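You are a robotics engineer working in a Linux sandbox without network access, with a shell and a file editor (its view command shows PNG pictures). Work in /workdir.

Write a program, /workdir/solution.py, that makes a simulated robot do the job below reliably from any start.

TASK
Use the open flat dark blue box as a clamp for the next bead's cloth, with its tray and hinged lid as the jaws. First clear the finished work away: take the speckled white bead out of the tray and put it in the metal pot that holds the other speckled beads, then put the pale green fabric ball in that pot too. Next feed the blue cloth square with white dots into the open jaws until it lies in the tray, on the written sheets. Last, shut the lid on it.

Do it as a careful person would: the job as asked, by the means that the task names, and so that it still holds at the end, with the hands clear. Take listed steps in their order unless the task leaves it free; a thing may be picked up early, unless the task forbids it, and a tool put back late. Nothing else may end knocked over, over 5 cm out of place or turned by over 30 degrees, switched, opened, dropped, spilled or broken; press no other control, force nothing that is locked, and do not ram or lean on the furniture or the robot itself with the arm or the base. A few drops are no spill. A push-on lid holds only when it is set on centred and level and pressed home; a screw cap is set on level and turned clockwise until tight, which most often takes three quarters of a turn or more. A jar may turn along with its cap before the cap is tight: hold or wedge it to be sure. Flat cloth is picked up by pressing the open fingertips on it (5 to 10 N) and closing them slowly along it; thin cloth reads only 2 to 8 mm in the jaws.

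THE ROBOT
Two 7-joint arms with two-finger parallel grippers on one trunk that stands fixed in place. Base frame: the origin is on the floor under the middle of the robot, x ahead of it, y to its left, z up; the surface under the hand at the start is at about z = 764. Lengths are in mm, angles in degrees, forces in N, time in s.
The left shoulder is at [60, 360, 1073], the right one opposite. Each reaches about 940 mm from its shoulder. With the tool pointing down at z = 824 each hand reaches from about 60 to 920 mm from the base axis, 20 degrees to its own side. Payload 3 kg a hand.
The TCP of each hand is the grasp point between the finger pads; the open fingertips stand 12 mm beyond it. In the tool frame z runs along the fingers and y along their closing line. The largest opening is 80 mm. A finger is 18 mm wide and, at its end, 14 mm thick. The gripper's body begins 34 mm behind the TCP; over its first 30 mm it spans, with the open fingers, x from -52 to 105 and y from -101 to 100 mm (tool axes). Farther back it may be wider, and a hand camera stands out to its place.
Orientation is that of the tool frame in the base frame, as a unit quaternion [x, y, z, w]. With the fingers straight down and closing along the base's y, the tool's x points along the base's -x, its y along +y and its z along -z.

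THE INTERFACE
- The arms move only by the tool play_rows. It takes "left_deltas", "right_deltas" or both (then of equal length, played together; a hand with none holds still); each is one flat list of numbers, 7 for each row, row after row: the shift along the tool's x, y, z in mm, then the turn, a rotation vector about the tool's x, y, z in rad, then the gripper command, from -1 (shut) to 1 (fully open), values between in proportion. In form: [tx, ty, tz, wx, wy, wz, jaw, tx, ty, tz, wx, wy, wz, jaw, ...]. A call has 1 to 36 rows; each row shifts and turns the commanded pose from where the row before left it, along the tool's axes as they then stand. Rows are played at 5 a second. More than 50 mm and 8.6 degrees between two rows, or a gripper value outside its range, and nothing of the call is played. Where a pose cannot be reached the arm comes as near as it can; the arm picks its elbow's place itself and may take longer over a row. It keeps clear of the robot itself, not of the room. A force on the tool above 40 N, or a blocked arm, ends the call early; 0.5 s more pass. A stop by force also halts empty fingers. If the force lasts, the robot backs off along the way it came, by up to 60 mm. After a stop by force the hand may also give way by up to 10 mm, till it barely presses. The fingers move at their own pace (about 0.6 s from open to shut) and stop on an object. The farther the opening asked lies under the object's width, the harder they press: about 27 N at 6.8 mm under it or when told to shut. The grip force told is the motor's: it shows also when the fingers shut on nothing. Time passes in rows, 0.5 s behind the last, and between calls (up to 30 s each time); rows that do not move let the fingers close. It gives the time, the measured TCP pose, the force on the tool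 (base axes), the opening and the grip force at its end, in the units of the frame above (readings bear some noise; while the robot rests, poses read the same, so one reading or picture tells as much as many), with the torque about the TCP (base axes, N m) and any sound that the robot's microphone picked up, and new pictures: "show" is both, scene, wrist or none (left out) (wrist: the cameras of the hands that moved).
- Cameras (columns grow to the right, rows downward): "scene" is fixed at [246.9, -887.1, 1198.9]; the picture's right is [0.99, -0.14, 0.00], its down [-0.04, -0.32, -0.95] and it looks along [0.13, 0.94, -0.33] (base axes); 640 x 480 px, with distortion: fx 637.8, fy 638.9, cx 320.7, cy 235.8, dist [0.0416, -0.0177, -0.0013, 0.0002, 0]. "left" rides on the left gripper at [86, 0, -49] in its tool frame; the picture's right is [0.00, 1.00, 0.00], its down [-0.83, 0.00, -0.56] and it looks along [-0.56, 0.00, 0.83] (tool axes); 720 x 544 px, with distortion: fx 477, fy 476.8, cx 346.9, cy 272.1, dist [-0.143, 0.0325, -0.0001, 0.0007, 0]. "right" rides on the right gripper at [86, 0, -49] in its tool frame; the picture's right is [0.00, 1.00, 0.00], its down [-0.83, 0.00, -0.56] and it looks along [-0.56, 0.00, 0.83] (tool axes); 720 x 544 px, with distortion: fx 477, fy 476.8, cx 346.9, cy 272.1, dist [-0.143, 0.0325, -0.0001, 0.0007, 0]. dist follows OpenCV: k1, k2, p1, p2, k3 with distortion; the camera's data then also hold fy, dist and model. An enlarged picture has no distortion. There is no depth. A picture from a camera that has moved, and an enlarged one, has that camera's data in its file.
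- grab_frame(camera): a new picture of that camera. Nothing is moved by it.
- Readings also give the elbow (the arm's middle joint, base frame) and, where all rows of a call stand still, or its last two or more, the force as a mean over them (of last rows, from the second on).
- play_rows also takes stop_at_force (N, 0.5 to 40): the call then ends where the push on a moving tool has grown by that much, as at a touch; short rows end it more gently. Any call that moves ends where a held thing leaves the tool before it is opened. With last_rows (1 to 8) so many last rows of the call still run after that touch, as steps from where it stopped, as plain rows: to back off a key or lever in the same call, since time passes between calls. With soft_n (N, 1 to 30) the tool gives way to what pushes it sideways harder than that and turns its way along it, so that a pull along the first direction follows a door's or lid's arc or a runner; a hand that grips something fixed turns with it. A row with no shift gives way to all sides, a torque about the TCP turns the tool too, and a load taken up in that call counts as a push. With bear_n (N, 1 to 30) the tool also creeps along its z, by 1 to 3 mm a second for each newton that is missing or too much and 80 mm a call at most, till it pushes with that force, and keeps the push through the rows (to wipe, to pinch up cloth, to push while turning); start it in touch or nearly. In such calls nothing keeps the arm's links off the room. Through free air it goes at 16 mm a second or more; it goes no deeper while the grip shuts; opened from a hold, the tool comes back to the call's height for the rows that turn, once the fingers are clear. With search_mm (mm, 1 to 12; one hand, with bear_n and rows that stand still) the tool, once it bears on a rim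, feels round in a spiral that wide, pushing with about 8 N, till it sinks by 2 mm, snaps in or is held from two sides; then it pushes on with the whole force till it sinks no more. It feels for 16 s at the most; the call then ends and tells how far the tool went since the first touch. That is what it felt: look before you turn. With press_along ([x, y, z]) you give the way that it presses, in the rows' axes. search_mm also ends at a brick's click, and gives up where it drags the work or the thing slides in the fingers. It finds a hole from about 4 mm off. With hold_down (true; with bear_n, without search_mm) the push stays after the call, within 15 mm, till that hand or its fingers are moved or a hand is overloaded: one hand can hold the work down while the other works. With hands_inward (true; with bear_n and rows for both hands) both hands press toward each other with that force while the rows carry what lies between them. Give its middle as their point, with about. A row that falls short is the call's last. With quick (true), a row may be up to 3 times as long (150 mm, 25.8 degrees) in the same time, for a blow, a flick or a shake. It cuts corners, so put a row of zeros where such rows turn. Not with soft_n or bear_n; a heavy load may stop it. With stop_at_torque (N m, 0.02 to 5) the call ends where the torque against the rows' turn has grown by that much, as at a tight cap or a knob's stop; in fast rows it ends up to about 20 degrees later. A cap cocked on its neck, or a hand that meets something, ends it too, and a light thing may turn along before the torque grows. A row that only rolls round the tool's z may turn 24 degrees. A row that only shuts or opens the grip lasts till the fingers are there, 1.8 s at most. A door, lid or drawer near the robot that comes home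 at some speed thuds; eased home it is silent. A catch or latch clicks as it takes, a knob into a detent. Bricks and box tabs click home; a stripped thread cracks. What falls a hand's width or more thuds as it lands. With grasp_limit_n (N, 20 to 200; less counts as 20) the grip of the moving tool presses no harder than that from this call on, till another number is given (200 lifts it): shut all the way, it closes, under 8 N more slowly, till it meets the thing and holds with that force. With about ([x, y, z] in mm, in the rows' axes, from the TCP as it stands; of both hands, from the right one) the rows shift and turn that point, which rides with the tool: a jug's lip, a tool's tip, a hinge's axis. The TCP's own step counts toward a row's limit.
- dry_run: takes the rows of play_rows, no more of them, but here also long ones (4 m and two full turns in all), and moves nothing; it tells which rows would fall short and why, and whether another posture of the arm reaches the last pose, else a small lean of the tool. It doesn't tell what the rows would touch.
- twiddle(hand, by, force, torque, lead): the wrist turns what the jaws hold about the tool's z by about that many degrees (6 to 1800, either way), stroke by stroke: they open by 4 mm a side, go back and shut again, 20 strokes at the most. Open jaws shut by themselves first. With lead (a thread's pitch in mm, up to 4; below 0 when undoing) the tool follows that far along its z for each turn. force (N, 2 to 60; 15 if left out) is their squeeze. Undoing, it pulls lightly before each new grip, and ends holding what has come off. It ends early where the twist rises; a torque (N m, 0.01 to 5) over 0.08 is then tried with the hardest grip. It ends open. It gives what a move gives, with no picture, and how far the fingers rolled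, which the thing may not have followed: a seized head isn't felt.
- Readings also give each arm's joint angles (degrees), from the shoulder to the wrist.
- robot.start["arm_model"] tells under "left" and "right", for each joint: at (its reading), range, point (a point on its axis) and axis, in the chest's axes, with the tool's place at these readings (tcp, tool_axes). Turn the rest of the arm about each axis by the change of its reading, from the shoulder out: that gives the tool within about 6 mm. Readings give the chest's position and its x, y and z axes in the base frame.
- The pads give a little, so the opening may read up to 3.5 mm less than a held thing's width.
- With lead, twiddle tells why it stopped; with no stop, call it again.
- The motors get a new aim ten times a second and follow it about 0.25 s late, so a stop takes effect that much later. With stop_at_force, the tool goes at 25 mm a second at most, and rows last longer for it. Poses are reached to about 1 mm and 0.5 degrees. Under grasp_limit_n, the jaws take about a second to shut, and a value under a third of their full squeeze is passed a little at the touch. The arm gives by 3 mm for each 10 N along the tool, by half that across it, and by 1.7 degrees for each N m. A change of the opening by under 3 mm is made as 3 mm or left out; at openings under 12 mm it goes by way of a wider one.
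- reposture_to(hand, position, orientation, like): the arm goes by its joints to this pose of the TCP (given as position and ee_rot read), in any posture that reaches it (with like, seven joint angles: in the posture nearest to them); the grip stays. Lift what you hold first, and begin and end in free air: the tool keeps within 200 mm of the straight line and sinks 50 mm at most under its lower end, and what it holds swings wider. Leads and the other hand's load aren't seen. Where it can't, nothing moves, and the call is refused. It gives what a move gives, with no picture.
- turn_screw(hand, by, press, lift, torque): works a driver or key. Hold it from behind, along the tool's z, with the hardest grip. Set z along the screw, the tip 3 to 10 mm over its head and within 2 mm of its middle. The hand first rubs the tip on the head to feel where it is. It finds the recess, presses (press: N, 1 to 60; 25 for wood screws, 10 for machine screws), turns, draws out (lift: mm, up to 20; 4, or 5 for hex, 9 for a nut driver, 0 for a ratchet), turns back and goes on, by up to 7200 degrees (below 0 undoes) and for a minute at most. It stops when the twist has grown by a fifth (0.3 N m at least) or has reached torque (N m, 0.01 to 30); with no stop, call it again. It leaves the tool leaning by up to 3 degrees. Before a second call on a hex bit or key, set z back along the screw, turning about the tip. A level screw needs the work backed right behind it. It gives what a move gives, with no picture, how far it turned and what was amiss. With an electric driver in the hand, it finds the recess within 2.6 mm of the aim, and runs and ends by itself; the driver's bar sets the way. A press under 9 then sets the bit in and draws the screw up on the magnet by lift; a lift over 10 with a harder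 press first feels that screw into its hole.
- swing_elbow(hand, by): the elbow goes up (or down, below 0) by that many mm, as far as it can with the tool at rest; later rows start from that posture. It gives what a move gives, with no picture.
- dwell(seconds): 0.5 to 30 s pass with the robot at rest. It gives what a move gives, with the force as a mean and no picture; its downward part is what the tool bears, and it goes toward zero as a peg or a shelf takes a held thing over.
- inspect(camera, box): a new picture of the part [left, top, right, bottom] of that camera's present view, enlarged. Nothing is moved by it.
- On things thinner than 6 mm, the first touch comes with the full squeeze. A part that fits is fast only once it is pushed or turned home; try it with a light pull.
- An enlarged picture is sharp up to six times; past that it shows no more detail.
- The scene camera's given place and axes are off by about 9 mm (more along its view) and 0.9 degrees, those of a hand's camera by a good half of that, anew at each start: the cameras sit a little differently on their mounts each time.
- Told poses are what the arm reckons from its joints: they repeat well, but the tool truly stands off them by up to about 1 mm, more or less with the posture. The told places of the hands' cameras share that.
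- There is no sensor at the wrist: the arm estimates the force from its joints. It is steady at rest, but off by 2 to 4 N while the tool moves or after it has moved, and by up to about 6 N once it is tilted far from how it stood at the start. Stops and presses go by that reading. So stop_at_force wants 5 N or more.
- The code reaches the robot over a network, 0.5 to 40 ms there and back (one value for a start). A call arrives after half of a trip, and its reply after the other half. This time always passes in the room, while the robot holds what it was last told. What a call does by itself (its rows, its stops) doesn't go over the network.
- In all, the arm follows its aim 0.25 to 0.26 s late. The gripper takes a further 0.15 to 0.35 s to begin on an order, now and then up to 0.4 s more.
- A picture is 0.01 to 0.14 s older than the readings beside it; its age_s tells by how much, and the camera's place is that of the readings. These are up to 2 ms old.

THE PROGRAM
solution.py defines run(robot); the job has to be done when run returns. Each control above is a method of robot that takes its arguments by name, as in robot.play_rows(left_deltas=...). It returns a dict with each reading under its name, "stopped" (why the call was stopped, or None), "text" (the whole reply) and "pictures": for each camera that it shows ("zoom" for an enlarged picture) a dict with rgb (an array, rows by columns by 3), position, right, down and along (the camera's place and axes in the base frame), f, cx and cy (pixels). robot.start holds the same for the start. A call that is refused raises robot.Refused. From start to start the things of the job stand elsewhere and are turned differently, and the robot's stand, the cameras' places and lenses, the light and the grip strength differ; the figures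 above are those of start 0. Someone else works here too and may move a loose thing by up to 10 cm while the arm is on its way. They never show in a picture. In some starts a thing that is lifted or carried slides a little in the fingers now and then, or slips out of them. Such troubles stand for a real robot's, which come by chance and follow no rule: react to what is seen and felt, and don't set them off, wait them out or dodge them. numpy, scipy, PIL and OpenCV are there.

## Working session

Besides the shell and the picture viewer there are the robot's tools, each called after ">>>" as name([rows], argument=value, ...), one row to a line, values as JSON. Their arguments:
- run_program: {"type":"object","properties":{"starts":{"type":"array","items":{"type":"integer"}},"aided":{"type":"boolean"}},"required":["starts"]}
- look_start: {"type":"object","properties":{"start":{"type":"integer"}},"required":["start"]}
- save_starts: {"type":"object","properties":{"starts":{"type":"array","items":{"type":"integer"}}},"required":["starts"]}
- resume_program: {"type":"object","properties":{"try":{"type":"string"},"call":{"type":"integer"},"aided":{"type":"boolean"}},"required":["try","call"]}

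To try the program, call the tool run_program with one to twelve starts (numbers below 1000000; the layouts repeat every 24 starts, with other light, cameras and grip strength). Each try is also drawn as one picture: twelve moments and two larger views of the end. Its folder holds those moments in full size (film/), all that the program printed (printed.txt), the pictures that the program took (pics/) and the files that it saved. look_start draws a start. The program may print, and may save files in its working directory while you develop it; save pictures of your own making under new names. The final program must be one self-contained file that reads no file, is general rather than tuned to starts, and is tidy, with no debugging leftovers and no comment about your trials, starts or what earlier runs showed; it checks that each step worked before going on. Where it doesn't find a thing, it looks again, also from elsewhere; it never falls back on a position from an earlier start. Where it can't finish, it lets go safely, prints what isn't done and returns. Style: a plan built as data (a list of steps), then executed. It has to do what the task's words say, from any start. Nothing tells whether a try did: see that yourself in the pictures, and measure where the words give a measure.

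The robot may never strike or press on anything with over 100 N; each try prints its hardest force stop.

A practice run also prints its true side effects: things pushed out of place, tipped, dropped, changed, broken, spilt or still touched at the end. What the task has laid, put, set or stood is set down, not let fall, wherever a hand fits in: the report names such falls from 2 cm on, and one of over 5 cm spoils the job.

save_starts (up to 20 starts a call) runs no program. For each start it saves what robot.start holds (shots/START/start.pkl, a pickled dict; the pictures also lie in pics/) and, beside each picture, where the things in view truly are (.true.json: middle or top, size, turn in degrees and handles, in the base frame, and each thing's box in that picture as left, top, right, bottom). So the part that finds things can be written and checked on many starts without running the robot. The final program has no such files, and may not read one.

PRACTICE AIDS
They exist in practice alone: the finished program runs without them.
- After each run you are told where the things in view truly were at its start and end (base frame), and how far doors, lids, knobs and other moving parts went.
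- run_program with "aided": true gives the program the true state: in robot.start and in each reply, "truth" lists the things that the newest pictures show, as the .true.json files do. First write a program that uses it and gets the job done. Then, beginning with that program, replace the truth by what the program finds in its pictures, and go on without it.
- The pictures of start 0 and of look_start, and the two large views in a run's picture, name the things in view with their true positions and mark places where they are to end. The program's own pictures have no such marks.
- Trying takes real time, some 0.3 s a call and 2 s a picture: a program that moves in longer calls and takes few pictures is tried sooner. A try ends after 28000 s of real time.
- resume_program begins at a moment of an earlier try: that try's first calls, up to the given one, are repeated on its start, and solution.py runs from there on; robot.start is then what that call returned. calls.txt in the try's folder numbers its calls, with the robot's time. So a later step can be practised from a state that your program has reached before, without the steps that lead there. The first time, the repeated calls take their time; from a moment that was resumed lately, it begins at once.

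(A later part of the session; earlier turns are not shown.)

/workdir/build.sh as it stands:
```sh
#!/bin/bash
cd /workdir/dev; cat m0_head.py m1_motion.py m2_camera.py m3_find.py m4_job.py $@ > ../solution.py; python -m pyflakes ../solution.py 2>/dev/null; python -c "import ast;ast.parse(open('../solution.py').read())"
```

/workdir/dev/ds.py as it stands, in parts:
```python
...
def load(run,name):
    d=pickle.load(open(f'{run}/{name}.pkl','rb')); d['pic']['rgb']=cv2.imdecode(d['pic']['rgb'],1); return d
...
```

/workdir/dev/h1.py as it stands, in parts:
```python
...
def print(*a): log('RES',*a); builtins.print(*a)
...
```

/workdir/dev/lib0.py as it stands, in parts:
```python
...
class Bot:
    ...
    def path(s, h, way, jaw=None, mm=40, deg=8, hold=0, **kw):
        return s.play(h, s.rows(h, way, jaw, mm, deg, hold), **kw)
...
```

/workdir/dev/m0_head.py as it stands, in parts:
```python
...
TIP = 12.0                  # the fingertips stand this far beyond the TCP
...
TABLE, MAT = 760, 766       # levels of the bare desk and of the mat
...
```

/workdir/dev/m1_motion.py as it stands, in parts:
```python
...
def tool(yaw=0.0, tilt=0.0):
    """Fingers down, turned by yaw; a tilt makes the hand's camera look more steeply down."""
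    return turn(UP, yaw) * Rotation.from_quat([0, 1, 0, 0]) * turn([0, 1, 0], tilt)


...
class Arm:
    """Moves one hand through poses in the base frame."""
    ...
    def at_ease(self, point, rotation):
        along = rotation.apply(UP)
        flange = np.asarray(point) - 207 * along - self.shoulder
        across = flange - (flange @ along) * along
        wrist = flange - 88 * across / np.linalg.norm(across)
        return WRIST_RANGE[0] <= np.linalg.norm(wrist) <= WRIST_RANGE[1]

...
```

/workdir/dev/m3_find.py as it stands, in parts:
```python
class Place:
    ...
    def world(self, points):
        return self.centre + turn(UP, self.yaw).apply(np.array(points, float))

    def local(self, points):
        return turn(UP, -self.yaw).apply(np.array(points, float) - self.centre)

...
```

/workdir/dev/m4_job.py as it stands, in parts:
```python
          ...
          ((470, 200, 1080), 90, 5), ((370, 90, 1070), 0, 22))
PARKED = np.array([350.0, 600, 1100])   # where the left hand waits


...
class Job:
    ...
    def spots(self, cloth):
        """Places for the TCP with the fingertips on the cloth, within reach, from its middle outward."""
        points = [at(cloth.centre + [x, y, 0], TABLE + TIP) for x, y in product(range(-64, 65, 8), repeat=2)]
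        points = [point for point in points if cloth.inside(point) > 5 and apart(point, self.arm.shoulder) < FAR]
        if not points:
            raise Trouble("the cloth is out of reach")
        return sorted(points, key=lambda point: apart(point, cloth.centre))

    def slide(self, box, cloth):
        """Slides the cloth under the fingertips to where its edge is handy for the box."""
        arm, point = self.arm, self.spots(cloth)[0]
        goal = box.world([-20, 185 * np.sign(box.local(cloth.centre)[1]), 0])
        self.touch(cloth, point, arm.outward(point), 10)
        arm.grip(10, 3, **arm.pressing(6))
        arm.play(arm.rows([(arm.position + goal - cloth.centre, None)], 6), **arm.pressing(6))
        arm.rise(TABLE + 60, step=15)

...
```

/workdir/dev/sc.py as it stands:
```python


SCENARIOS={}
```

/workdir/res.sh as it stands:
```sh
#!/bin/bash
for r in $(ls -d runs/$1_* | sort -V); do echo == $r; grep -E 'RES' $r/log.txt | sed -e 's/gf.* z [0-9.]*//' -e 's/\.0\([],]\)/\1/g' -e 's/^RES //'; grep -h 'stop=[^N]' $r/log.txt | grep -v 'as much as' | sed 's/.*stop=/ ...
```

```bash
cd /workdir && ./res.sh 035; for s in 19 43 67; do echo == $s; grep -n -A32 'found dotted cloth' runs/035_start$s/log.txt | cut -c1-190 | head -60; done
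```

```text
== runs/035_start19
MOVED dotted cloth [390.  404.9] 4.6 was [371.7 438.4]
pinch [382.  404.9] 67 56 gap 1.9
in tray True 0.15 [32.7 32.1] (0.22, 777.0)
lid felt at 786.1
The job is done.
== runs/035_start43
MOVED dotted cloth [388.5 403.7] 4.4 was [369.7 439.1]
pinch [380.5 403.7] 67 56 gap 0.0
feed the dotted cloth into the tray: the cloth was not caught
feed the dotted cloth into the tray: stopped in row 3 (right hand): the held thing left the tool; the commanded pose is now the measured one
pinch [388.2 385.2] 67 56 gap 1.8
in tray True 0.21 [49.  33.9] (0.31, 779.0)
lid felt at 786.5
The job is done.
      1 stopped in row 3 (right hand): the held thing left the tool; the commanded pose 
== runs/035_start67
MOVED dotted cloth [390.3 405.7] 5.5 was [371.4 438.2]
pinch [390.3 397.7] 67 56 gap 1.6
feed the dotted cloth into the tray: the cloth has slipped out
in tray False 0.51 [ 74.6 234. ] (0.66, 763.0)
pinch [388.  401.7] 67 56 gap 2.0
in tray True 0.23 [55.3 25. ] (0.31, 783.0)
lid felt at 785.9
The job is done.
      1 stopped in row 3 (right hand): the held thing left the tool; the commanded pose 
== 19
51:found dotted cloth [371.7 438.4] 4.1 was [370.6 437. ]
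52-46 t=91.3 _pp/move/travel r [349.1 395.9 838.4] gap 50.0 F [ 1.  -0.9 -1. ] stop=None
53-47 snap ['touch', 'slide', 'feed_cloth'] []
54-48 t=92.4 _pp/move/touch r [354.7 414.9 788. ] gap 18.9 F [-0.6 -0.8  0.1] stop=None
55-49 t=95.1 _pp/feel/touch r [356.3 415.1 775.4] gap 10.0 F [-0.1 -0.6  1.4] stop=stopped in row 11 (right hand): the force on the tool changed by as much as was asked; the
56-50 t=96.2 _pp/grip/slide r [356.2 415.3 775.3] gap 10.0 F [-0.1 -1.4  5.8] stop=None
57-51 t=98.2 _pp/slide/feed_cloth r [374.1 380.7 775.2] gap 10.0 F [-0.7  0.9  6. ] stop=None
58-52 t=99.3 _pp/move/rise r [374.7 379.2 816.5] gap 10.0 F [ 0.5 -0.5 -0.4] stop=None
59-53 t=101.6 _pp/move/travel r [347.6 374.  959.5] gap 79.9 F [ 0.9 -0.4  2.2] stop=None
60-54 snap ['look_at', 'find', '_f'] []
61-55 t=103.2 _pp/move/travel r [361.3 341.8 960.3] gap 79.9 F [ 0.9 -1.2  0.4] stop=None
62-56 snap ['look_at', 'find', '_f'] []
63-RES MOVED dotted cloth [390.  404.9] 4.6 was [371.7 438.4]
64-57 t=105.0 _pp/move/travel r [374.5 388.1 840.4] gap 55.9 F [ 0.6 -0.8  1.6] stop=None
65-58 snap ['touch', 'pinch', '_p'] []
66-59 t=106.8 _pp/move/touch r [382.1 404.1 787.8] gap 55.9 F [ 1.3 -0.7  0.1] stop=None
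67-60 t=109.2 _pp/feel/touch r [382.3 405.1 775.1] gap 55.9 F [ 0.1 -1.   1.6] stop=stopped in row 9 (right hand): the force on the tool changed by as much as was asked; the 
68-61 t=110.7 _pp/grip/pinch r [383.4 406.9 775.4] gap 55.9 F [-1.5 -6.2 17.4] stop=None
69-62 t=116.5 _pp/grip/pinch r [384.3 407.9 775.4] gap 2.6 F [ 0.9 -3.9 18.9] stop=None
70-63 t=117.4 _pp/grip/pinch r [384.3 407.9 775.4] gap 2.6 F [ 1.  -3.9 18.9] stop=None
71-64 t=118.5 _pp/pinch/_p r [382.5 405.7 775.4] gap 1.9 F [1.7 0.8 3.9] stop=None
72-RES pinch [382.  404.9] 67 56 gap 1.9
73-65 t=120.9 _pp/carry/lower_in r [382.9 404.6 876.7] gap 1.9 F [ 1.2 -0.6  0.6] stop=None
74-66 t=123.4 _pp/carry/lower_in r [411.5 214.2 878.1] gap 1.9 F [ 1.   0.4 -0.9] stop=None
75-67 t=124.8 _pp/carry/lower_in r [413.6 214.  833.3] gap 1.9 F [ 1.5 -0.4  0.1] stop=None
76-68 t=126.5 _pp/carry/lay_down r [409.  222.4 784.1] gap 1.9 F [ 1.2 -1.5  0.8] stop=None
77-69 t=127.8 _pp/grip/lay_down r [409.2 222.7 784.4] gap 15.5 F [ 0.8 -1.4 -0.5] stop=None
78-70 t=129.2 _pp/move/rise r [409.3 222.3 813.9] gap 15.5 F [ 1.1 -0.4 -1. ] stop=None
79-71 t=131.2 _pp/move/travel r [450.8 218.4 963.7] gap 79.9 F [ 0.6 -2.1  0. ] stop=None
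80-72 snap ['look_at', 'find', '_f'] []
81-found open box [411.2 218.1] 0.1 was [411.1 218.1]
82-RES in tray True 0.15 [32.7 32.1] (0.22, 777.0)
83-73 t=132.6 _pp/move/travel r [451.5 218.  963.7] gap 79.9 F [ 0.6 -1.4 -0.4] stop=None
== 43
51:found dotted cloth [369.7 439.1] 4.0 was [370.2 430. ]
52-46 t=88.4 _pp/move/travel r [346.5 397.3 839.4] gap 43.9 F [1.  0.1 1.1] stop=None
53-47 snap ['touch', 'slide', 'feed_cloth'] []
54-48 t=89.6 _pp/move/touch r [354.4 414.9 787.1] gap 9.9 F [ 1.5 -0.5  1.6] stop=None
55-49 t=92.0 _pp/feel/touch r [354.  414.8 775.6] gap 9.9 F [0.5 0.1 2.1] stop=stopped in row 9 (right hand): the force on the tool changed by as much as was asked; the 
56-50 t=93.1 _pp/grip/slide r [354.4 415.6 775.6] gap 9.9 F [-0.6 -1.4  6.1] stop=None
57-51 t=95.1 _pp/slide/feed_cloth r [372.9 379.2 775.7] gap 9.8 F [1.2 1.4 5.2] stop=None
58-52 t=96.2 _pp/move/rise r [373.1 378.4 816.7] gap 9.9 F [ 0.5 -0.5  0.6] stop=None
59-53 t=97.8 _pp/move/travel r [344.8 374.8 959.8] gap 80.0 F [ 2.2 -0.4 -0.1] stop=None
60-54 snap ['look_at', 'find', '_f'] []
61-55 t=98.9 _pp/move/travel r [360.6 339.7 959.8] gap 80.0 F [ 1.3 -0.7  0.6] stop=None
62-56 snap ['look_at', 'find', '_f'] []
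63-RES MOVED dotted cloth [388.5 403.7] 4.4 was [369.7 439.1]
64-57 t=100.7 _pp/move/travel r [372.2 386.3 840. ] gap 56.0 F [ 0.6 -2.3  0.7] stop=None
65-58 snap ['touch', 'pinch', '_p'] []
66-59 t=101.6 _pp/move/touch r [380.4 403.7 788.3] gap 56.0 F [ 1.5 -0.6  2.2] stop=None
67-60 t=104.1 _pp/feel/touch r [380.7 404.1 775.8] gap 56.0 F [ 1.9 -0.8  1.5] stop=stopped in row 10 (right hand): the force on the tool changed by as much as was asked; the
68-61 t=105.6 _pp/grip/pinch r [381.6 405.4 775.5] gap 56.0 F [ 1.  -4.9 18.2] stop=None
69-62 t=111.4 _pp/grip/pinch r [383.2 405.7 775.3] gap 1.7 F [ 3.2 -2.5 17.9] stop=None
70-63 t=112.3 _pp/grip/pinch r [383.2 405.7 775.3] gap 1.7 F [ 3.2 -2.5 17.9] stop=None
71-64 t=113.4 _pp/pinch/_p r [380.8 404.1 775.6] gap 0.0 F [ 1.6 -0.2  5.3] stop=None
72-RES pinch [380.5 403.7] 67 56 gap 0.0
73-RES feed the dotted cloth into the tray: the cloth was not caught
74-65 t=114.4 _pp/grip/recover r [380.9 404.1 775.6] gap 0.0 F [ 1.7 -0.2  5.5] stop=None
75-66 t=115.2 _pp/move/rise r [380.7 404.  806.4] gap 0.0 F [ 0.6 -0.2  1. ] stop=stopped in row 3 (right hand): the held thing left the tool; the commanded pose is now the
76-RES feed the dotted cloth into the tray: stopped in row 3 (right hand): the held thing left the tool; the commanded pose is now the measured one
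77-67 t=118.7 _pp/move/travel r [450.1 218.3 964. ] gap 80.0 F [ 1.8 -1.6 -0.4] stop=None
78-68 snap ['look_at', 'find', '_f'] []
79-found open box [410.  217.7] 0.2 was [409.8 218.2]
80-69 t=121.6 _pp/move/travel r [360.6 340.1 959.4] gap 80.0 F [2.2 0.  2. ] stop=None
81-70 snap ['look_at', 'find', '_f'] []
82:found dotted cloth [380.2 409.2] 5.6 was [388.5 403.7]
83-71 t=123.4 _pp/move/travel r [383.  373.5 842.1] gap 56.0 F [0.5 0.4 0.3] stop=None
84-72 snap ['touch', 'pinch', '_p'] []
85-73 t=124.4 _pp/move/touch r [388.2 384.8 787. ] gap 56.0 F [ 0.8 -0.3  0.6] stop=None
86-74 t=126.7 _pp/feel/touch r [389.2 385.2 775.1] gap 56.0 F [0.7 0.  1.8] stop=stopped in row 9 (right hand): the force on the tool changed by as much as was asked; the 
87-75 t=128.2 _pp/grip/pinch r [389.7 386.7 774.8] gap 56.0 F [-1.2 -4.2 18.4] stop=None
88-76 t=133.9 _pp/grip/pinch r [389.1 388.3 775.1] gap 1.8 F [-1.8 -0.9 18.8] stop=None
89-77 t=134.9 _pp/grip/pinch r [389.1 388.3 775.1] gap 1.8 F [-1.6 -1.  19.2] stop=None
90-78 t=136.0 _pp/pinch/_p r [389.1 385.2 775. ] gap 1.8 F [0.8 0.9 3.3] stop=None
91-RES pinch [388.2 385.2] 67 56 gap 1.8
92-79 t=138.5 _pp/carry/lower_in r [388.4 385.  877.3] gap 1.8 F [ 0.  -0.9 -0.1] stop=None
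93-80 t=141.0 _pp/carry/lower_in r [421.  227.9 878.6] gap 1.8 F [ 1.7 -0.6 -0.1] stop=None
94-81 t=142.3 _pp/carry/lower_in r [420.2 229.  833.9] gap 1.8 F [-0.1 -0.9  0.9] stop=None
95-82 t=144.1 _pp/carry/lay_down r [398.4 207.8 784.1] gap 1.8 F [ 1.  -0.7  0.5] stop=None
96-83 t=145.4 _pp/grip/lay_down r [398.9 207.6 784.1] gap 15.9 F [1.1 0.  0.3] stop=None
97-84 t=146.7 _pp/move/rise r [398.7 207.1 814.1] gap 15.9 F [ 0.8 -0.4  0.2] stop=None
98-85 t=148.8 _pp/move/travel r [450.9 217.7 963.2] gap 79.8 F [ 1.3 -1.6 -0.5] stop=None
99-86 snap ['look_at', 'find', '_f'] []
100-found open box [409.9 218. ] 0.2 was [410.  217.7]
101-RES in tray True 0.21 [49.  33.9] (0.31, 779.0)
102-87 t=150.2 _pp/move/travel r [449.6 217.5 964.8] gap 79.8 F [ 0.6 -2.2  0.5] stop=None
103-88 snap ['look_at', 'find', '_f'] []
104-found open box [409.9 217.9] 0.2 was [409.9 218. ]
105-89 t=153.4 _pp/move/travel r [524.8 219.  960. ] gap 39.8 F [ 1.1 -0.2  0.1] stop=None
106-90 snap ['shut_lid', 'carry_out', 'run'] []
107-91 t=156.7 _pp/move/shut_lid r [526.4 218.2 900.1] gap 39.8 F [ 1.2 -1.6  1.5] stop=None
108-92 t=159.5 _pp/move/shut_lid r [408.5 218.1 888. ] gap 19.8 F [1.6 0.2 1.9] stop=None
109-93 t=161.2 _pp/grip/shut_lid r [408.6 218.2 888.2] gap 70.5 F [1.6 0.2 1.9] stop=None
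110-94 t=163.5 _pp/move/shut_lid r [366.8 217.8 810. ] gap 70.5 F [0.8 0.  2.2] stop=None
== 67
51:found dotted cloth [371.4 438.2] 3.8 was [372.1 429.6]
52-46 t=90.6 _pp/move/travel r [348.8 395.9 839.5] gap 60.1 F [ 1.8 -0.8  0.6] stop=None
53-47 snap ['touch', 'slide', 'feed_cloth'] []
54-48 t=91.8 _pp/move/touch r [355.7 413.9 788. ] gap 36.0 F [-0.6 -0.4 -1.1] stop=None
55-49 t=94.1 _pp/feel/touch r [355.8 414.5 775.1] gap 10.3 F [1.1 0.5 1.5] stop=stopped in row 9 (right hand): the force on the tool changed by as much as was asked; the 
56-50 t=95.2 _pp/grip/slide r [356.1 415.1 775. ] gap 10.4 F [-0.8 -2.   5.6] stop=None
57-51 t=97.1 _pp/slide/feed_cloth r [376.2 382.5 775. ] gap 10.3 F [-0.1  2.1  6.6] stop=None
58-52 t=98.5 _pp/move/rise r [376.5 381.2 815.8] gap 10.4 F [ 0.2  0.2 -1.2] stop=None
59-53 t=100.8 _pp/move/travel r [345.9 373.5 958.8] gap 79.8 F [-0.1  2.3 -0.8] stop=None
60-54 snap ['look_at', 'find', '_f'] []
61-55 t=102.4 _pp/move/travel r [361.7 342.6 961. ] gap 79.8 F [ 1.2  1.9 -0.2] stop=None
62-56 snap ['look_at', 'find', '_f'] []
63-RES MOVED dotted cloth [390.3 405.7] 5.5 was [371.4 438.2]
64-57 t=104.9 _pp/move/travel r [384.7 380.2 839.3] gap 56.2 F [ 0.   1.  -1.3] stop=None
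65-58 snap ['touch', 'pinch', '_p'] []
66-59 t=105.8 _pp/move/touch r [389.6 397.5 789.1] gap 56.2 F [ 1.2 -0.5 -0.3] stop=None
67-60 t=108.3 _pp/feel/touch r [390.5 398.  775.2] gap 56.2 F [ 2.3 -2.2  0.1] stop=stopped in row 10 (right hand): the force on the tool changed by as much as was asked; the
68-61 t=109.8 _pp/grip/pinch r [391.4 399.1 775. ] gap 56.2 F [-0.7 -4.9 18.7] stop=None
69-62 t=115.6 _pp/grip/pinch r [391.6 400.2 775. ] gap 1.7 F [ 0.9  1.2 15.8] stop=None
70-63 t=116.5 _pp/grip/pinch r [391.7 400.3 775. ] gap 1.7 F [-1.3 -1.8 19.4] stop=None
71-64 t=117.6 _pp/pinch/_p r [390.7 397.6 775.1] gap 1.6 F [ 1.2 -0.2  1.5] stop=None
72-RES pinch [390.3 397.7] 67 56 gap 1.6
73-65 t=118.5 _pp/carry/lower_in r [389.8 397.4 796.9] gap 0.0 F [ 1.4 -0.1 -1.1] stop=stopped in row 3 (right hand): the held thing left the tool; the commanded pose is now the
74-66 t=119.4 _pp/grip/carry r [389.8 397.4 796.9] gap 0.0 F [ 0.2  0.4 -0.8] stop=None
75-RES feed the dotted cloth into the tray: the cloth has slipped out
76-67 t=120.3 _pp/grip/recover r [389.8 397.4 796.9] gap 0.0 F [ 0.5  0.7 -0.5] stop=None
77-68 t=121.8 _pp/move/rise r [390.6 397.  859.9] gap 0.0 F [ 0.5  1.2 -1.8] stop=None
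78-69 t=125.0 _pp/move/travel r [449.9 218.7 964.5] gap 80.0 F [ 0.8  0.6 -1.9] stop=None
79-70 snap ['look_at', 'find', '_f'] []
80-found open box [411. 219.] -0.3 was [411.1 219.2]
81-RES in tray False 0.51 [ 74.6 234. ] (0.66, 763.0)
82-71 t=126.3 _pp/move/travel r [452.7 219.8 963.8] gap 80.0 F [-0.3  0.5 -1. ] stop=None
83-72 snap ['look_at', 'find', '_f'] []
--
87:found dotted cloth [388.  401.7] 18.6 was [390.3 405.7]
88-75 t=130.7 _pp/move/travel r [379.8 384.2 839. ] gap 56.0 F [-0.1 -0.6  0.2] stop=None
89-76 snap ['touch', 'pinch', '_p'] []
90-77 t=131.8 _pp/move/touch r [388.9 400.3 787.8] gap 56.0 F [1.3 0.6 0.1] stop=None
91-78 t=134.3 _pp/feel/touch r [388.5 402.2 775. ] gap 56.0 F [1.3 0.9 0.9] stop=stopped in row 10 (right hand): the force on the tool changed by as much as was asked; the
92-79 t=135.8 _pp/grip/pinch r [389.3 403.4 774.9] gap 56.0 F [-1.3 -1.6 18.1] stop=None
93-80 t=141.5 _pp/grip/pinch r [389.8 404.3 775. ] gap 2.0 F [ 0.6 -0.4 18. ] stop=None
94-81 t=142.5 _pp/grip/pinch r [389.8 404.3 775. ] gap 2.0 F [ 1.3  1.2 16.5] stop=None
95-82 t=143.6 _pp/pinch/_p r [389.  401.7 775. ] gap 2.0 F [0.8 1.5 3.2] stop=None
96-RES pinch [388.  401.7] 67 56 gap 2.0
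97-83 t=145.7 _pp/carry/lower_in r [388.6 402.2 860.2] gap 2.0 F [0.8 0.8 0.3] stop=None
98-84 t=148.2 _pp/carry/lower_in r [410.1 219.5 860.2] gap 2.0 F [ 1.   1.4 -1.6] stop=None
99-85 t=149.6 _pp/carry/lower_in r [411.3 219.4 821.5] gap 2.0 F [0.4 0.6 0.5] stop=None
100-86 t=150.9 _pp/carry/lay_down r [410.7 218.9 783.2] gap 2.0 F [0.1 0.7 0.8] stop=None
101-87 t=152.2 _pp/grip/lay_down r [410.7 218.9 783.3] gap 15.9 F [-0.2  0.9  0. ] stop=None
102-88 t=153.6 _pp/move/rise r [410.7 218.5 814.7] gap 15.9 F [-0.2  0.9 -1.2] stop=None
103-89 t=155.6 _pp/move/travel r [451.8 219.2 963.7] gap 80.0 F [ 0.6  1.6 -2.5] stop=None
104-90 snap ['look_at', 'find', '_f'] []
105-found open box [411.1 218.9] -0.3 was [411. 219.]
106-RES in tray True 0.23 [55.3 25. ] (0.31, 783.0)
107-91 t=156.9 _pp/move/travel r [451.7 219.  963.7] gap 80.0 F [-0.5 -0.1 -2.3] stop=None
108-92 snap ['look_at', 'find', '_f'] []
109-found open box [411.1 219. ] -0.3 was [411.1 218.9]
110-93 t=160.2 _pp/move/travel r [526.6 218.2 961.5] gap 40.0 F [-0.7  0.5 -0.8] stop=None
111-94 snap ['shut_lid', 'carry_out', 'run'] []
112-95 t=163.5 _pp/move/shut_lid r [526.1 218.5 899.3] gap 40.0 F [0.2 0.8 0.2] stop=None
```

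```bash
cd /workdir && cat dev/kin.py; for f in runs/03[34]_start*/printed.txt; do :; done; ls shots | head -50; python - <<'E'
import glob,json,re
for d in sorted(glob.glob('/workdir/shots/*'),key=lambda s:int(s.split('/')[-1])):
    out={}
    for f in glob.glob(d+'/pics/*.true.json')+glob.glob(d+'/*.true.json'):
        j=json.load(open(f))
        for t in (j if isinstance(j,list) else j.get('things',[])):
            if t['name'] in('patchwork square','flat box for recipe sheets','pot of finished beads'): out[t['name'][:8]]=[round(x) for x in t['centre'][:2]]
    print(d.split('/')[-1],out)
E
```

```text
import pickle,numpy as np
from scipy.spatial.transform import Rotation as Rot
np.set_printoptions(precision=2, suppress=True, linewidth=160)
M=pickle.load(open('/workdir/shots/0/start.pkl','rb'))['arm_model']
def fk(h,q):
    m=M[h]; R=np.eye(3); t=np.zeros(3); A=[];P=[]
    for i in range(7):
        a=np.array(m['axis'][i]); a/=np.linalg.norm(a); p=np.array(m['point'][i])
        A.append(R@a); P.append(R@p+t+[0,0,1073])
        Ri=Rot.from_rotvec(a*np.radians(q[i]-m['at'][i])).as_matrix()
        t=t+R@(p-Ri@p); R=R@Ri
    tcp=R@np.array(m['tcp'])+t+[0,0,1073]; Rt=R@np.array(m['tool_axes']).T
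    J=np.array([np.r_[np.cross(a,tcp-p)/1000,a*0.3] for a,p in zip(A,P)]).T
    return tcp,Rt,J,P
def smin(h,q): return np.linalg.svd(fk(h,q)[2],compute_uv=False)[-1]
def ik(h,p,R,q0,n=200,pull=0.05):
    q=np.array(q0,float); rg=np.array(M[h]['range'])
    for i in range(n):
        t,Rt,J,_=fk(h,q)
        e=np.r_[(np.array(p)-t)/1000,0.3*Rot.from_matrix(R.as_matrix()@Rt.T).as_rotvec()]
        Jp=J.T@np.linalg.inv(J@J.T+1e-5*np.eye(6))
        dq=np.degrees(Jp@e)
        if i<n-30: dq+=pull*(np.eye(7)-Jp@J)@((np.array(q0)-q)*[0,0,1,0,1,0,0])
        q=np.clip(q+dq*min(1,8/max(1e-9,abs(dq).max())),rg[:,0],rg[:,1])
    return q,np.linalg.norm(e)*1000
if __name__=='__main__':
    for h,q in [('left',[-2.7,12,1,168.5,13.9,-0.8,-11.8]),('left',[23.5,17,3.5,154.5,-5.3,8.1,32.1]),('right',[13.4,.2,7,168.3,0,38.6,-.8]),('right',[42,36.7,14,114.6,-17,30.7,38]),('left',[2.1,-42.5,-1.8,148.1,-1.3,74.4,1.1])]:
        print(fk(h,q)[0],smin(h,q))
    exec(open('/workdir/dev/lib0.py').read())
    np.set_printoptions(precision=0)
    for x in (280,320,370,410,470):
      for a in (-20,0,10,20,30):
        q,e=ik('left',[x,360,773],ori(0,a),[0,0,0,150,0,30,0])
        print(x,a,q,round(e,1),round(smin('left',q),3))
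    print('swung')
    for x in (280,320,370,410):
      for s in (-30,-45,-60):
        q,e=ik('left',[x,360,773],ori(0,0),[s,40,-s,160,s,30,0],pull=0)
        print(x,s,q,round(e,1),round(smin('left',q),3),fk('left',q)[3][3])
0
1
10
11
2
3
4
5
6
7
8
9
0 {'pot of f': [271, -281], 'patchwor': [370, 390], 'flat box': [410, 170]}
1 {'pot of f': [333, -426], 'patchwor': [370, 290], 'flat box': [410, 70]}
2 {'pot of f': [385, -292], 'patchwor': [370, 340], 'flat box': [410, 120]}
3 {'pot of f': [330, -231], 'patchwor': [370, 290], 'flat box': [410, 70]}
4 {'pot of f': [306, -409], 'patchwor': [370, 290], 'flat box': [410, 70]}
5 {'pot of f': [374, -109], 'patchwor': [370, 340], 'flat box': [410, 120]}
6 {'pot of f': [344, -88], 'patchwor': [370, 340], 'flat box': [410, 120]}
7 {'pot of f': [390, -101], 'patchwor': [370, 340], 'flat box': [410, 120]}
8 {'pot of f': [335, -367], 'patchwor': [370, 290], 'flat box': [410, 70]}
9 {'pot of f': [386, -252], 'patchwor': [370, 390], 'flat box': [410, 170]}
10 {'pot of f': [377, -335], 'patchwor': [370, 340], 'flat box': [410, 120]}
11 {'pot of f': [361, -165], 'patchwor': [370, 340], 'flat box': [410, 120]}
```

```bash
cd /workdir && python - <<'E'
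p='dev/m4_job.py'
s=open(p).read()
old='''        arm, point = self.arm, self.spots(cloth)[0]
        goal = box.world([-20, 185 * np.sign(box.local(cloth.centre)[1]), 0])
'''
new='''        arm, point, side = self.arm, self.spots(cloth)[0], np.sign(box.local(cloth.centre)[1])
        for along, across in HANDY:
            goal = box.world([along, across * side, 0])
            if arm.at_ease(box.world([along, (across - 38) * side, TABLE + TIP]), tool()):
                break
'''
assert old in s
s=s.replace(old,new)
old='''PARKED = np.array([350.0, 600, 1100])   # where the left hand waits
'''
new=old+'''HANDY = ((-20, 185), (-42, 174), (-58, 170))    # places for the cloth beside the box, in its frame, best first
'''
s=s.replace(old,new)
open(p,'w').write(s)
E
./build.sh sc.py h1.py && python - <<'E'
import sys; sys.path.insert(0,'/workdir')
import numpy as np
src=open('/workdir/dev/m0_head.py').read()+open('/workdir/dev/m1_motion.py').read()
exec(src)
class R: start={'right_finger_gap':80}
a=Arm(R,'right')
for bx,by in((410,220),(411,218),(410,170),(460,170),(460,220)):
  print(bx,by,[(a.at_ease(np.array([bx+al,by+ac-38,772.]),tool())) for al,ac in ((-20, 185), (-42, 174), (-58, 170))])
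E
```

```text
410 220 [np.False_, np.True_, np.True_]
411 218 [np.False_, np.True_, np.True_]
410 170 [np.True_, np.True_, np.True_]
460 170 [np.True_, np.True_, np.True_]
460 220 [np.False_, np.False_, np.False_]
```

>>> run_program(starts=[19,43,67,91], aided=true)

```text
start 19: the program ran to its end; ended at 154 s after 89 calls; force stops 0; side effects: none; picture: runs/036_start19/film.png
truly, at the start (base frame, mm): finished fabric bead middle [388.0, 191.0, 777.0], turned -91.0 degrees; pot of finished beads middle [303.0, -257.0, 790.0], turned -79.0 degrees; fabric ball middle [655.0, 81.0, 781.0], turned -90.0 degrees; patchwork square middle [370.0, 440.0, 760.0], its own corners [[311.0, 491.0, 760.0], [319.0, 381.0, 760.0], [429.0, 389.0, 760.0], [421.0, 499.0, 760.0]], 100% lying open; flat box for recipe sheets middle [410.0, 220.0, 766.0], turned -90.0 degrees; lid of the recipe box middle [502.0, 220.0, 837.0], turned to 110.0 degrees (shut 0.0, open 110.0); stray fabric scrap middle [634.0, 41.0, 766.0], its own corners [[628.0, 55.0, 766.0], [627.0, 33.0, 766.0], [639.0, 32.0, 766.0], [640.0, 43.0, 766.0]], 100% lying open; leather thimble middle [666.0, 25.0, 772.0], turned -82.0 degrees; recipe sheet middle [410.0, 220.0, 764.0], its own corners [[351.0, 284.0, 764.0], [354.0, 154.0, 764.0], [469.0, 156.0, 764.0], [466.0, 286.0, 764.0]], 100% lying open; recipe sheet middle [410.0, 220.0, 764.0], its own corners [[354.0, 286.0, 764.0], [351.0, 156.0, 764.0], [466.0, 154.0, 764.0], [469.0, 284.0, 764.0]], 100% lying open; fabric scrap middle [680.0, -26.0, 766.0], its own corners [[677.0, -21.0, 766.0], [675.0, -31.0, 766.0], [682.0, -34.0, 766.0], [685.0, -20.0, 767.0]], 100% lying open; fabric scrap middle [685.0, -31.0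, 766.0], its own corners [[683.0, -27.0, 767.0], [681.0, -35.0, 766.0], [687.0, -36.0, 766.0], [689.0, -27.0, 766.0]], 100% lying open; fabric scrap middle [688.0, -14.0, 766.0], its own corners [[685.0, -10.0, 766.0], [685.0, -19.0, 766.0], [690.0, -18.0, 766.0], [692.0, -9.0, 766.0]], 100% lying open; fabric scrap middle [695.0, -24.0, 766.0], its own corners [[686.0, -19.0, 767.0], [684.0, -28.0, 766.0], [703.0, -29.0, 766.0], [709.0, -20.0, 766.0]], 100% lying open; fabric scrap middle [698.0, -8.0, 766.0], its own corners [[693.0, -7.0, 766.0], [693.0, -12.0, 766.0], [703.0, -12.0, 766.0], [702.0, -2.0, 766.0]], 100% lying open; fabric scrap middle [702.0, 13.0, 766.0], its own corners [[699.0, 20.0, 766.0], [698.0, 8.0, 766.0], [708.0, 10.0, 766.0], [708.0, 10.0, 766.0]], 100% lying open
truly, at the end (base frame, mm): finished fabric bead middle [279.0, -271.0, 796.0], turned -95.0 degrees; pot of finished beads middle [303.0, -257.0, 790.0], turned -79.0 degrees; fabric ball middle [316.0, -263.0, 801.0], turned -137.0 degrees; patchwork square middle [410.0, 220.0, 766.0], its own corners [[355.0, 272.0, 765.0], [368.0, 165.0, 765.0], [458.0, 175.0, 765.0], [464.0, 272.0, 765.0]], 93% lying open; flat box for recipe sheets middle [411.0, 220.0, 766.0], turned -90.0 degrees; lid of the recipe box middle [409.0, 220.0, 773.0], turned to -0.0 degrees (shut 0.0, open 110.0); recipe sheet middle [410.0, 220.0, 764.0], its own corners [[351.0, 283.0, 764.0], [354.0, 153.0, 764.0], [469.0, 156.0, 764.0], [466.0, 286.0, 764.0]], 100% lying open; recipe sheet middle [411.0, 220.0, 764.0], its own corners [[354.0, 286.0, 764.0], [352.0, 156.0, 764.0], [467.0, 154.0, 764.0], [469.0, 284.0, 764.0]], 100% lying open; frosted craft mat middle [684.0, 151.0, 765.0], turned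 -90.0 degrees; stray fabric scrap middle [634.0, 41.0, 766.0], its own corners [[628.0, 55.0, 766.0], [627.0, 33.0, 766.0], [639.0, 32.0, 766.0], [640.0, 43.0, 766.0]], 100% lying open; stray fabric scrap middle [710.0, 126.0, 766.0], its own corners [[699.0, 131.0, 766.0], [696.0, 125.0, 766.0], [728.0, 120.0, 766.0], [717.0, 130.0, 766.0]], 100% lying open; glass-headed pin middle [752.0, 316.0, 808.0], turned 4.0 degrees; leather thimble middle [666.0, 25.0, 772.0], turned -82.0 degrees; long darning needle middle [762.0, 299.0, 817.0], turned 56.0 degrees; thread spool middle [757.0, 169.0, 791.0], turned 134.0 degrees; glass-headed pin middle [761.0, 333.0, 809.0], turned -47.0 degrees
truly, parts that move: lid of the recipe box turns from 0 (shut) to 110 (open) degrees: 110 at the start, -0 to 110 on the way, -0 at the end; bail of the pot of finished beads turns from 0 (shut) to 165 (open) degrees: -0 at the start, -0 to -0 on the way, -0 at the end; sewing box lid turns from 0 (shut) to 93 (open) degrees: -0 at the start, -0 to -0 on the way, -0 at the end; second drawer of the notions chest slides from 0 (shut) to 140 (open) mm: 0 at the start, 0 to 0 on the way, 0 at the end; third drawer of the notions chest slides from 0 (shut) to 140 (open) mm: 0 at the start, 0 to 0 on the way, 0 at the end; bail of the small aluminium pot turns from 0 (shut) to 165 (open) degrees: -0 at the start, -0 to -0 on the way, -0 at the end; top drawer of the notions chest slides from 0 (shut) to 140 (open) mm: 0 at the start, 0 to 0 on the way, 0 at the end; bottom drawer of the notions chest slides from 0 (shut) to 140 (open) mm: 0 at the start, 0 to 0 on the way, 0 at the end
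The job is done.

start 43: the program ran to its end; ended at 154 s after 89 calls; force stops 0; side effects: none; picture: runs/036_start43/film.png
truly, at the start (base frame, mm): finished fabric bead middle [388.0, 191.0, 777.0], turned -91.0 degrees; pot of finished beads middle [303.0, -257.0, 790.0], turned -79.0 degrees; fabric ball middle [655.0, 81.0, 781.0], turned -90.0 degrees; patchwork square middle [370.0, 440.0, 760.0], its own corners [[311.0, 491.0, 760.0], [319.0, 381.0, 760.0], [429.0, 389.0, 760.0], [421.0, 499.0, 760.0]], 100% lying open; flat box for recipe sheets middle [410.0, 220.0, 766.0], turned -90.0 degrees; lid of the recipe box middle [502.0, 220.0, 837.0], turned to 110.0 degrees (shut 0.0, open 110.0); bail of the small aluminium pot middle [775.0, -106.0, 828.0], turned to -0.0 degrees (shut 0.0, open 165.0); small aluminium pot middle [771.0, -55.0, 796.0], turned -85.0 degrees; threaded needle middle [654.0, 72.0, 787.0], turned 83.0 degrees; thread cone middle [775.0, -57.0, 787.0], turned -135.0 degrees; fabric scrap middle [685.0, -31.0, 766.0], its own corners [[683.0, -27.0, 767.0], [681.0, -35.0, 766.0], [687.0, -36.0, 766.0], [689.0, -27.0, 766.0]], 100% lying open; fabric scrap middle [680.0, -26.0, 766.0], its own corners [[677.0, -21.0, 766.0], [675.0, -31.0, 766.0], [682.0, -34.0, 766.0], [685.0, -20.0, 767.0]], 100% lying open; fabric scrap middle [681.0, -19.0, 766.0], its own corners [[677.0, -18.0, 766.0], [677.0, -22.0, 766.0], [686.0, -19.0, 766.0], [682.0, -15.0, 766.0]], 100% lying open; fabric scrap middle [695.0, -24.0, 766.0], its own corners [[686.0, -19.0, 767.0], [684.0, -28.0, 766.0], [703.0, -29.0, 766.0], [709.0, -20.0, 766.0]], 100% lying open; fabric scrap middle [688.0, -14.0, 766.0], its own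 corners [[685.0, -10.0, 766.0], [685.0, -19.0, 766.0], [690.0, -18.0, 766.0], [692.0, -9.0, 766.0]], 100% lying open; leather thimble middle [666.0, 25.0, 772.0], turned -82.0 degrees
truly, at the end (base frame, mm): finished fabric bead middle [286.0, -267.0, 789.0], turned -102.0 degrees; pot of finished beads middle [303.0, -257.0, 790.0], turned -79.0 degrees; fabric ball middle [330.0, -241.0, 800.0], turned 55.0 degrees; patchwork square middle [411.0, 219.0, 766.0], its own corners [[354.0, 270.0, 765.0], [369.0, 163.0, 765.0], [456.0, 170.0, 765.0], [464.0, 272.0, 765.0]], 93% lying open; flat box for recipe sheets middle [410.0, 220.0, 766.0], turned -90.0 degrees; lid of the recipe box middle [409.0, 220.0, 773.0], turned to -0.0 degrees (shut 0.0, open 110.0); recipe sheet middle [410.0, 219.0, 764.0], its own corners [[351.0, 283.0, 764.0], [354.0, 153.0, 764.0], [469.0, 155.0, 764.0], [466.0, 285.0, 764.0]], 100% lying open; recipe sheet middle [410.0, 220.0, 764.0], its own corners [[354.0, 286.0, 764.0], [351.0, 156.0, 764.0], [466.0, 154.0, 764.0], [469.0, 284.0, 764.0]], 100% lying open; frosted craft mat middle [684.0, 151.0, 765.0], turned -90.0 degrees; stray fabric scrap middle [634.0, 41.0, 766.0], its own corners [[628.0, 55.0, 766.0], [627.0, 33.0, 766.0], [639.0, 32.0, 766.0], [640.0, 43.0, 766.0]], 100% lying open; stray fabric scrap middle [710.0, 126.0, 766.0], its own corners [[699.0, 131.0, 766.0], [696.0, 125.0, 766.0], [728.0, 120.0, 766.0], [717.0, 130.0, 766.0]], 100% lying open; leather thimble middle [666.0, 25.0, 772.0], turned -82.0 degrees; long darning needle middle [762.0, 299.0, 817.0], turned 56.0 degrees; thread spool middle [757.0, 169.0, 791.0], turned 134.0 degrees; stray fabric scrap middle [733.0, 59.0, 766.0], its own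 corners [[727.0, 61.0, 766.0], [732.0, 54.0, 766.0], [739.0, 57.0, 767.0], [735.0, 67.0, 766.0]], 100% lying open; fabric scrap middle [702.0, 13.0, 766.0], its own corners [[699.0, 20.0, 766.0], [698.0, 8.0, 766.0], [708.0, 10.0, 766.0], [708.0, 10.0, 766.0]], 100% lying open
truly, parts that move: lid of the recipe box turns from 0 (shut) to 110 (open) degrees: 110 at the start, -0 to 110 on the way, -0 at the end; bail of the small aluminium pot turns from 0 (shut) to 165 (open) degrees: -0 at the start, -0 to -0 on the way, -0 at the end; bail of the pot of finished beads turns from 0 (shut) to 165 (open) degrees: -0 at the start, -0 to -0 on the way, -0 at the end; top drawer of the notions chest slides from 0 (shut) to 140 (open) mm: 0 at the start, 0 to 0 on the way, 0 at the end; sewing box lid turns from 0 (shut) to 93 (open) degrees: -0 at the start, -0 to -0 on the way, -0 at the end; second drawer of the notions chest slides from 0 (shut) to 140 (open) mm: 0 at the start, 0 to 0 on the way, 0 at the end; third drawer of the notions chest slides from 0 (shut) to 140 (open) mm: 0 at the start, 0 to 0 on the way, 0 at the end; bottom drawer of the notions chest slides from 0 (shut) to 140 (open) mm: 0 at the start, 0 to 0 on the way, 0 at the end
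The job is done.

start 67: the program ran to its end; ended at 153 s after 89 calls; force stops 0; side effects: none; picture: runs/036_start67/film.png
truly, at the start (base frame, mm): finished fabric bead middle [388.0, 191.0, 777.0], turned -91.0 degrees; pot of finished beads middle [303.0, -257.0, 790.0], turned -79.0 degrees; fabric ball middle [655.0, 80.0, 781.0], turned -90.0 degrees; patchwork square middle [370.0, 440.0, 760.0], its own corners [[311.0, 491.0, 760.0], [319.0, 381.0, 760.0], [429.0, 389.0, 760.0], [421.0, 499.0, 760.0]], 100% lying open; flat box for recipe sheets middle [410.0, 220.0, 766.0], turned -90.0 degrees; lid of the recipe box middle [502.0, 220.0, 837.0], turned to 110.0 degrees (shut 0.0, open 110.0); bail of the small aluminium pot middle [775.0, -106.0, 828.0], turned to -0.0 degrees (shut 0.0, open 165.0); threaded needle middle [654.0, 72.0, 787.0], turned 83.0 degrees; small aluminium pot middle [771.0, -55.0, 796.0], turned -85.0 degrees; fabric scrap middle [680.0, -26.0, 766.0], its own corners [[677.0, -21.0, 766.0], [675.0, -31.0, 766.0], [682.0, -34.0, 766.0], [685.0, -20.0, 767.0]], 100% lying open; fabric scrap middle [685.0, -31.0, 766.0], its own corners [[683.0, -27.0, 767.0], [681.0, -35.0, 766.0], [687.0, -36.0, 766.0], [689.0, -27.0, 766.0]], 100% lying open; fabric scrap middle [681.0, -19.0, 766.0], its own corners [[677.0, -18.0, 766.0], [677.0, -22.0, 766.0], [686.0, -20.0, 766.0], [682.0, -15.0, 766.0]], 100% lying open; leather thimble middle [666.0, 25.0, 772.0], turned -82.0 degrees; fabric scrap middle [688.0, -14.0, 766.0], its own corners [[685.0, -10.0, 766.0], [685.0, -19.0, 766.0], [690.0, -18.0, 766.0], [692.0, -9.0, 766.0]], 100% lying open; fabric scrap middle [698.0, -36.0, 766.0], its own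 corners [[692.0, -31.0, 766.0], [699.0, -40.0, 766.0], [702.0, -41.0, 766.0], [700.0, -33.0, 766.0]], 100% lying open; fabric scrap middle [695.0, -24.0, 766.0], its own corners [[686.0, -19.0, 767.0], [684.0, -28.0, 766.0], [703.0, -29.0, 766.0], [709.0, -20.0, 766.0]], 100% lying open
truly, at the end (base frame, mm): finished fabric bead middle [320.0, -267.0, 789.0], turned -77.0 degrees; pot of finished beads middle [303.0, -257.0, 790.0], turned -79.0 degrees; fabric ball middle [289.0, -265.0, 800.0], turned -170.0 degrees; patchwork square middle [407.0, 226.0, 767.0], its own corners [[362.0, 262.0, 765.0], [427.0, 196.0, 765.0], [448.0, 182.0, 765.0], [428.0, 285.0, 765.0]], 55% lying open; flat box for recipe sheets middle [410.0, 220.0, 766.0], turned -90.0 degrees; lid of the recipe box middle [409.0, 220.0, 773.0], turned to -0.0 degrees (shut 0.0, open 110.0); recipe sheet middle [410.0, 219.0, 764.0], its own corners [[351.0, 282.0, 764.0], [355.0, 152.0, 764.0], [470.0, 156.0, 764.0], [466.0, 285.0, 764.0]], 100% lying open; recipe sheet middle [410.0, 219.0, 764.0], its own corners [[353.0, 285.0, 764.0], [352.0, 155.0, 764.0], [467.0, 154.0, 764.0], [468.0, 284.0, 764.0]], 100% lying open; frosted craft mat middle [685.0, 150.0, 765.0], turned -90.0 degrees; stray fabric scrap middle [634.0, 41.0, 766.0], its own corners [[628.0, 55.0, 766.0], [627.0, 33.0, 766.0], [639.0, 32.0, 766.0], [640.0, 43.0, 766.0]], 100% lying open; stray fabric scrap middle [710.0, 126.0, 766.0], its own corners [[699.0, 131.0, 766.0], [696.0, 125.0, 766.0], [728.0, 120.0, 766.0], [717.0, 129.0, 766.0]], 100% lying open; leather thimble middle [666.0, 25.0, 772.0], turned -82.0 degrees; long darning needle middle [762.0, 299.0, 817.0], turned 56.0 degrees; thread spool middle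 [757.0, 169.0, 791.0], turned 134.0 degrees; stray fabric scrap middle [733.0, 59.0, 766.0], its own corners [[727.0, 60.0, 766.0], [732.0, 54.0, 766.0], [739.0, 57.0, 767.0], [736.0, 67.0, 766.0]], 100% lying open; fabric scrap middle [702.0, 13.0, 766.0], its own corners [[699.0, 20.0, 766.0], [698.0, 8.0, 766.0], [708.0, 10.0, 766.0], [708.0, 10.0, 766.0]], 100% lying open
truly, parts that move: lid of the recipe box turns from 0 (shut) to 110 (open) degrees: 110 at the start, -0 to 110 on the way, -0 at the end; bail of the small aluminium pot turns from 0 (shut) to 165 (open) degrees: -0 at the start, -0 to -0 on the way, -0 at the end; bail of the pot of finished beads turns from 0 (shut) to 165 (open) degrees: -0 at the start, -0 to -0 on the way, -0 at the end; top drawer of the notions chest slides from 0 (shut) to 140 (open) mm: 0 at the start, 0 to 0 on the way, 0 at the end; sewing box lid turns from 0 (shut) to 93 (open) degrees: -0 at the start, -0 to -0 on the way, -0 at the end; second drawer of the notions chest slides from 0 (shut) to 140 (open) mm: 0 at the start, 0 to 0 on the way, 0 at the end; third drawer of the notions chest slides from 0 (shut) to 140 (open) mm: 0 at the start, 0 to 0 on the way, 0 at the end; craft scale tare button slides from 0 (shut) to 2 (open) mm: -0 at the start, -0 to -0 on the way, -0 at the end
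The job is done.

start 91: the program ran to its end; ended at 152 s after 89 calls; force stops 0; side effects: none; picture: runs/036_start91/film.png
truly, at the start (base frame, mm): finished fabric bead middle [388.0, 191.0, 777.0], turned -91.0 degrees; pot of finished beads middle [303.0, -257.0, 790.0], turned -79.0 degrees; fabric ball middle [655.0, 80.0, 781.0], turned -90.0 degrees; patchwork square middle [370.0, 440.0, 760.0], its own corners [[311.0, 491.0, 760.0], [319.0, 381.0, 760.0], [429.0, 389.0, 760.0], [421.0, 499.0, 760.0]], 100% lying open; flat box for recipe sheets middle [410.0, 220.0, 766.0], turned -90.0 degrees; lid of the recipe box middle [502.0, 220.0, 837.0], turned to 110.0 degrees (shut 0.0, open 110.0); threaded needle middle [654.0, 72.0, 787.0], turned 83.0 degrees; leather thimble middle [666.0, 25.0, 772.0], turned -82.0 degrees; stray fabric scrap middle [634.0, 41.0, 766.0], its own corners [[628.0, 55.0, 766.0], [627.0, 33.0, 766.0], [639.0, 32.0, 766.0], [640.0, 43.0, 766.0]], 100% lying open; fabric scrap middle [681.0, -19.0, 766.0], its own corners [[677.0, -18.0, 766.0], [677.0, -22.0, 766.0], [686.0, -20.0, 766.0], [682.0, -15.0, 766.0]], 100% lying open; fabric scrap middle [680.0, -26.0, 766.0], its own corners [[677.0, -21.0, 766.0], [675.0, -31.0, 766.0], [682.0, -34.0, 766.0], [685.0, -20.0, 767.0]], 100% lying open; fabric scrap middle [685.0, -31.0, 766.0], its own corners [[683.0, -27.0, 767.0], [681.0, -35.0, 766.0], [687.0, -36.0, 766.0], [689.0, -27.0, 766.0]], 100% lying open; fabric scrap middle [688.0, -14.0, 766.0], its own corners [[685.0, -10.0, 766.0], [685.0, -19.0, 766.0], [690.0, -18.0, 766.0], [692.0, -9.0, 766.0]], 100% lying open; bail of the small aluminium pot middle [775.0, -106.0, 828.0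], turned to -0.0 degrees (shut 0.0, open 165.0); fabric scrap middle [695.0, -24.0, 766.0], its own corners [[686.0, -19.0, 767.0], [684.0, -28.0, 766.0], [703.0, -29.0, 766.0], [709.0, -20.0, 766.0]], 100% lying open; fabric scrap middle [698.0, -8.0, 766.0], its own corners [[693.0, -7.0, 766.0], [693.0, -13.0, 766.0], [703.0, -12.0, 766.0], [702.0, -2.0, 766.0]], 100% lying open
truly, at the end (base frame, mm): finished fabric bead middle [284.0, -268.0, 789.0], turned -93.0 degrees; pot of finished beads middle [300.0, -258.0, 790.0], turned -78.0 degrees; fabric ball middle [317.0, -251.0, 801.0], turned -168.0 degrees; patchwork square middle [410.0, 219.0, 766.0], its own corners [[351.0, 266.0, 765.0], [375.0, 162.0, 765.0], [462.0, 181.0, 765.0], [460.0, 274.0, 765.0]], 90% lying open; flat box for recipe sheets middle [411.0, 220.0, 766.0], turned -90.0 degrees; lid of the recipe box middle [409.0, 220.0, 773.0], turned to -0.0 degrees (shut 0.0, open 110.0); recipe sheet middle [411.0, 220.0, 764.0], its own corners [[352.0, 284.0, 764.0], [354.0, 154.0, 764.0], [469.0, 156.0, 764.0], [467.0, 286.0, 764.0]], 100% lying open; recipe sheet middle [411.0, 220.0, 764.0], its own corners [[354.0, 286.0, 764.0], [352.0, 156.0, 764.0], [467.0, 154.0, 764.0], [469.0, 284.0, 764.0]], 100% lying open; frosted craft mat middle [685.0, 150.0, 765.0], turned -90.0 degrees; stray fabric scrap middle [634.0, 41.0, 766.0], its own corners [[628.0, 55.0, 766.0], [627.0, 33.0, 766.0], [639.0, 32.0, 766.0], [640.0, 43.0, 766.0]], 100% lying open; stray fabric scrap middle [710.0, 126.0, 766.0], its own corners [[699.0, 131.0, 766.0], [696.0, 125.0, 766.0], [728.0, 120.0, 766.0], [717.0, 129.0, 766.0]], 100% lying open; leather thimble middle [666.0, 25.0, 772.0], turned -82.0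 degrees; long darning needle middle [762.0, 299.0, 817.0], turned 56.0 degrees; thread spool middle [757.0, 169.0, 791.0], turned 134.0 degrees; stray fabric scrap middle [733.0, 59.0, 766.0], its own corners [[727.0, 60.0, 766.0], [732.0, 54.0, 766.0], [739.0, 57.0, 767.0], [736.0, 67.0, 766.0]], 100% lying open; pincushion middle [775.0, 318.0, 788.0], turned -90.0 degrees
truly, parts that move: lid of the recipe box turns from 0 (shut) to 110 (open) degrees: 110 at the start, -0 to 110 on the way, -0 at the end; bail of the small aluminium pot turns from 0 (shut) to 165 (open) degrees: -0 at the start, -0 to -0 on the way, -0 at the end; bail of the pot of finished beads turns from 0 (shut) to 165 (open) degrees: -0 at the start, -0 to -0 on the way, -0 at the end; top drawer of the notions chest slides from 0 (shut) to 140 (open) mm: 0 at the start, 0 to 0 on the way, 0 at the end; sewing box lid turns from 0 (shut) to 93 (open) degrees: -0 at the start, -0 to -0 on the way, -0 at the end; second drawer of the notions chest slides from 0 (shut) to 140 (open) mm: 0 at the start, 0 to 0 on the way, 0 at the end; third drawer of the notions chest slides from 0 (shut) to 140 (open) mm: 0 at the start, 0 to 0 on the way, 0 at the end; craft scale tare button slides from 0 (shut) to 2 (open) mm: -0 at the start, -0 to -0 on the way, -0 at the end
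The job is done.
```

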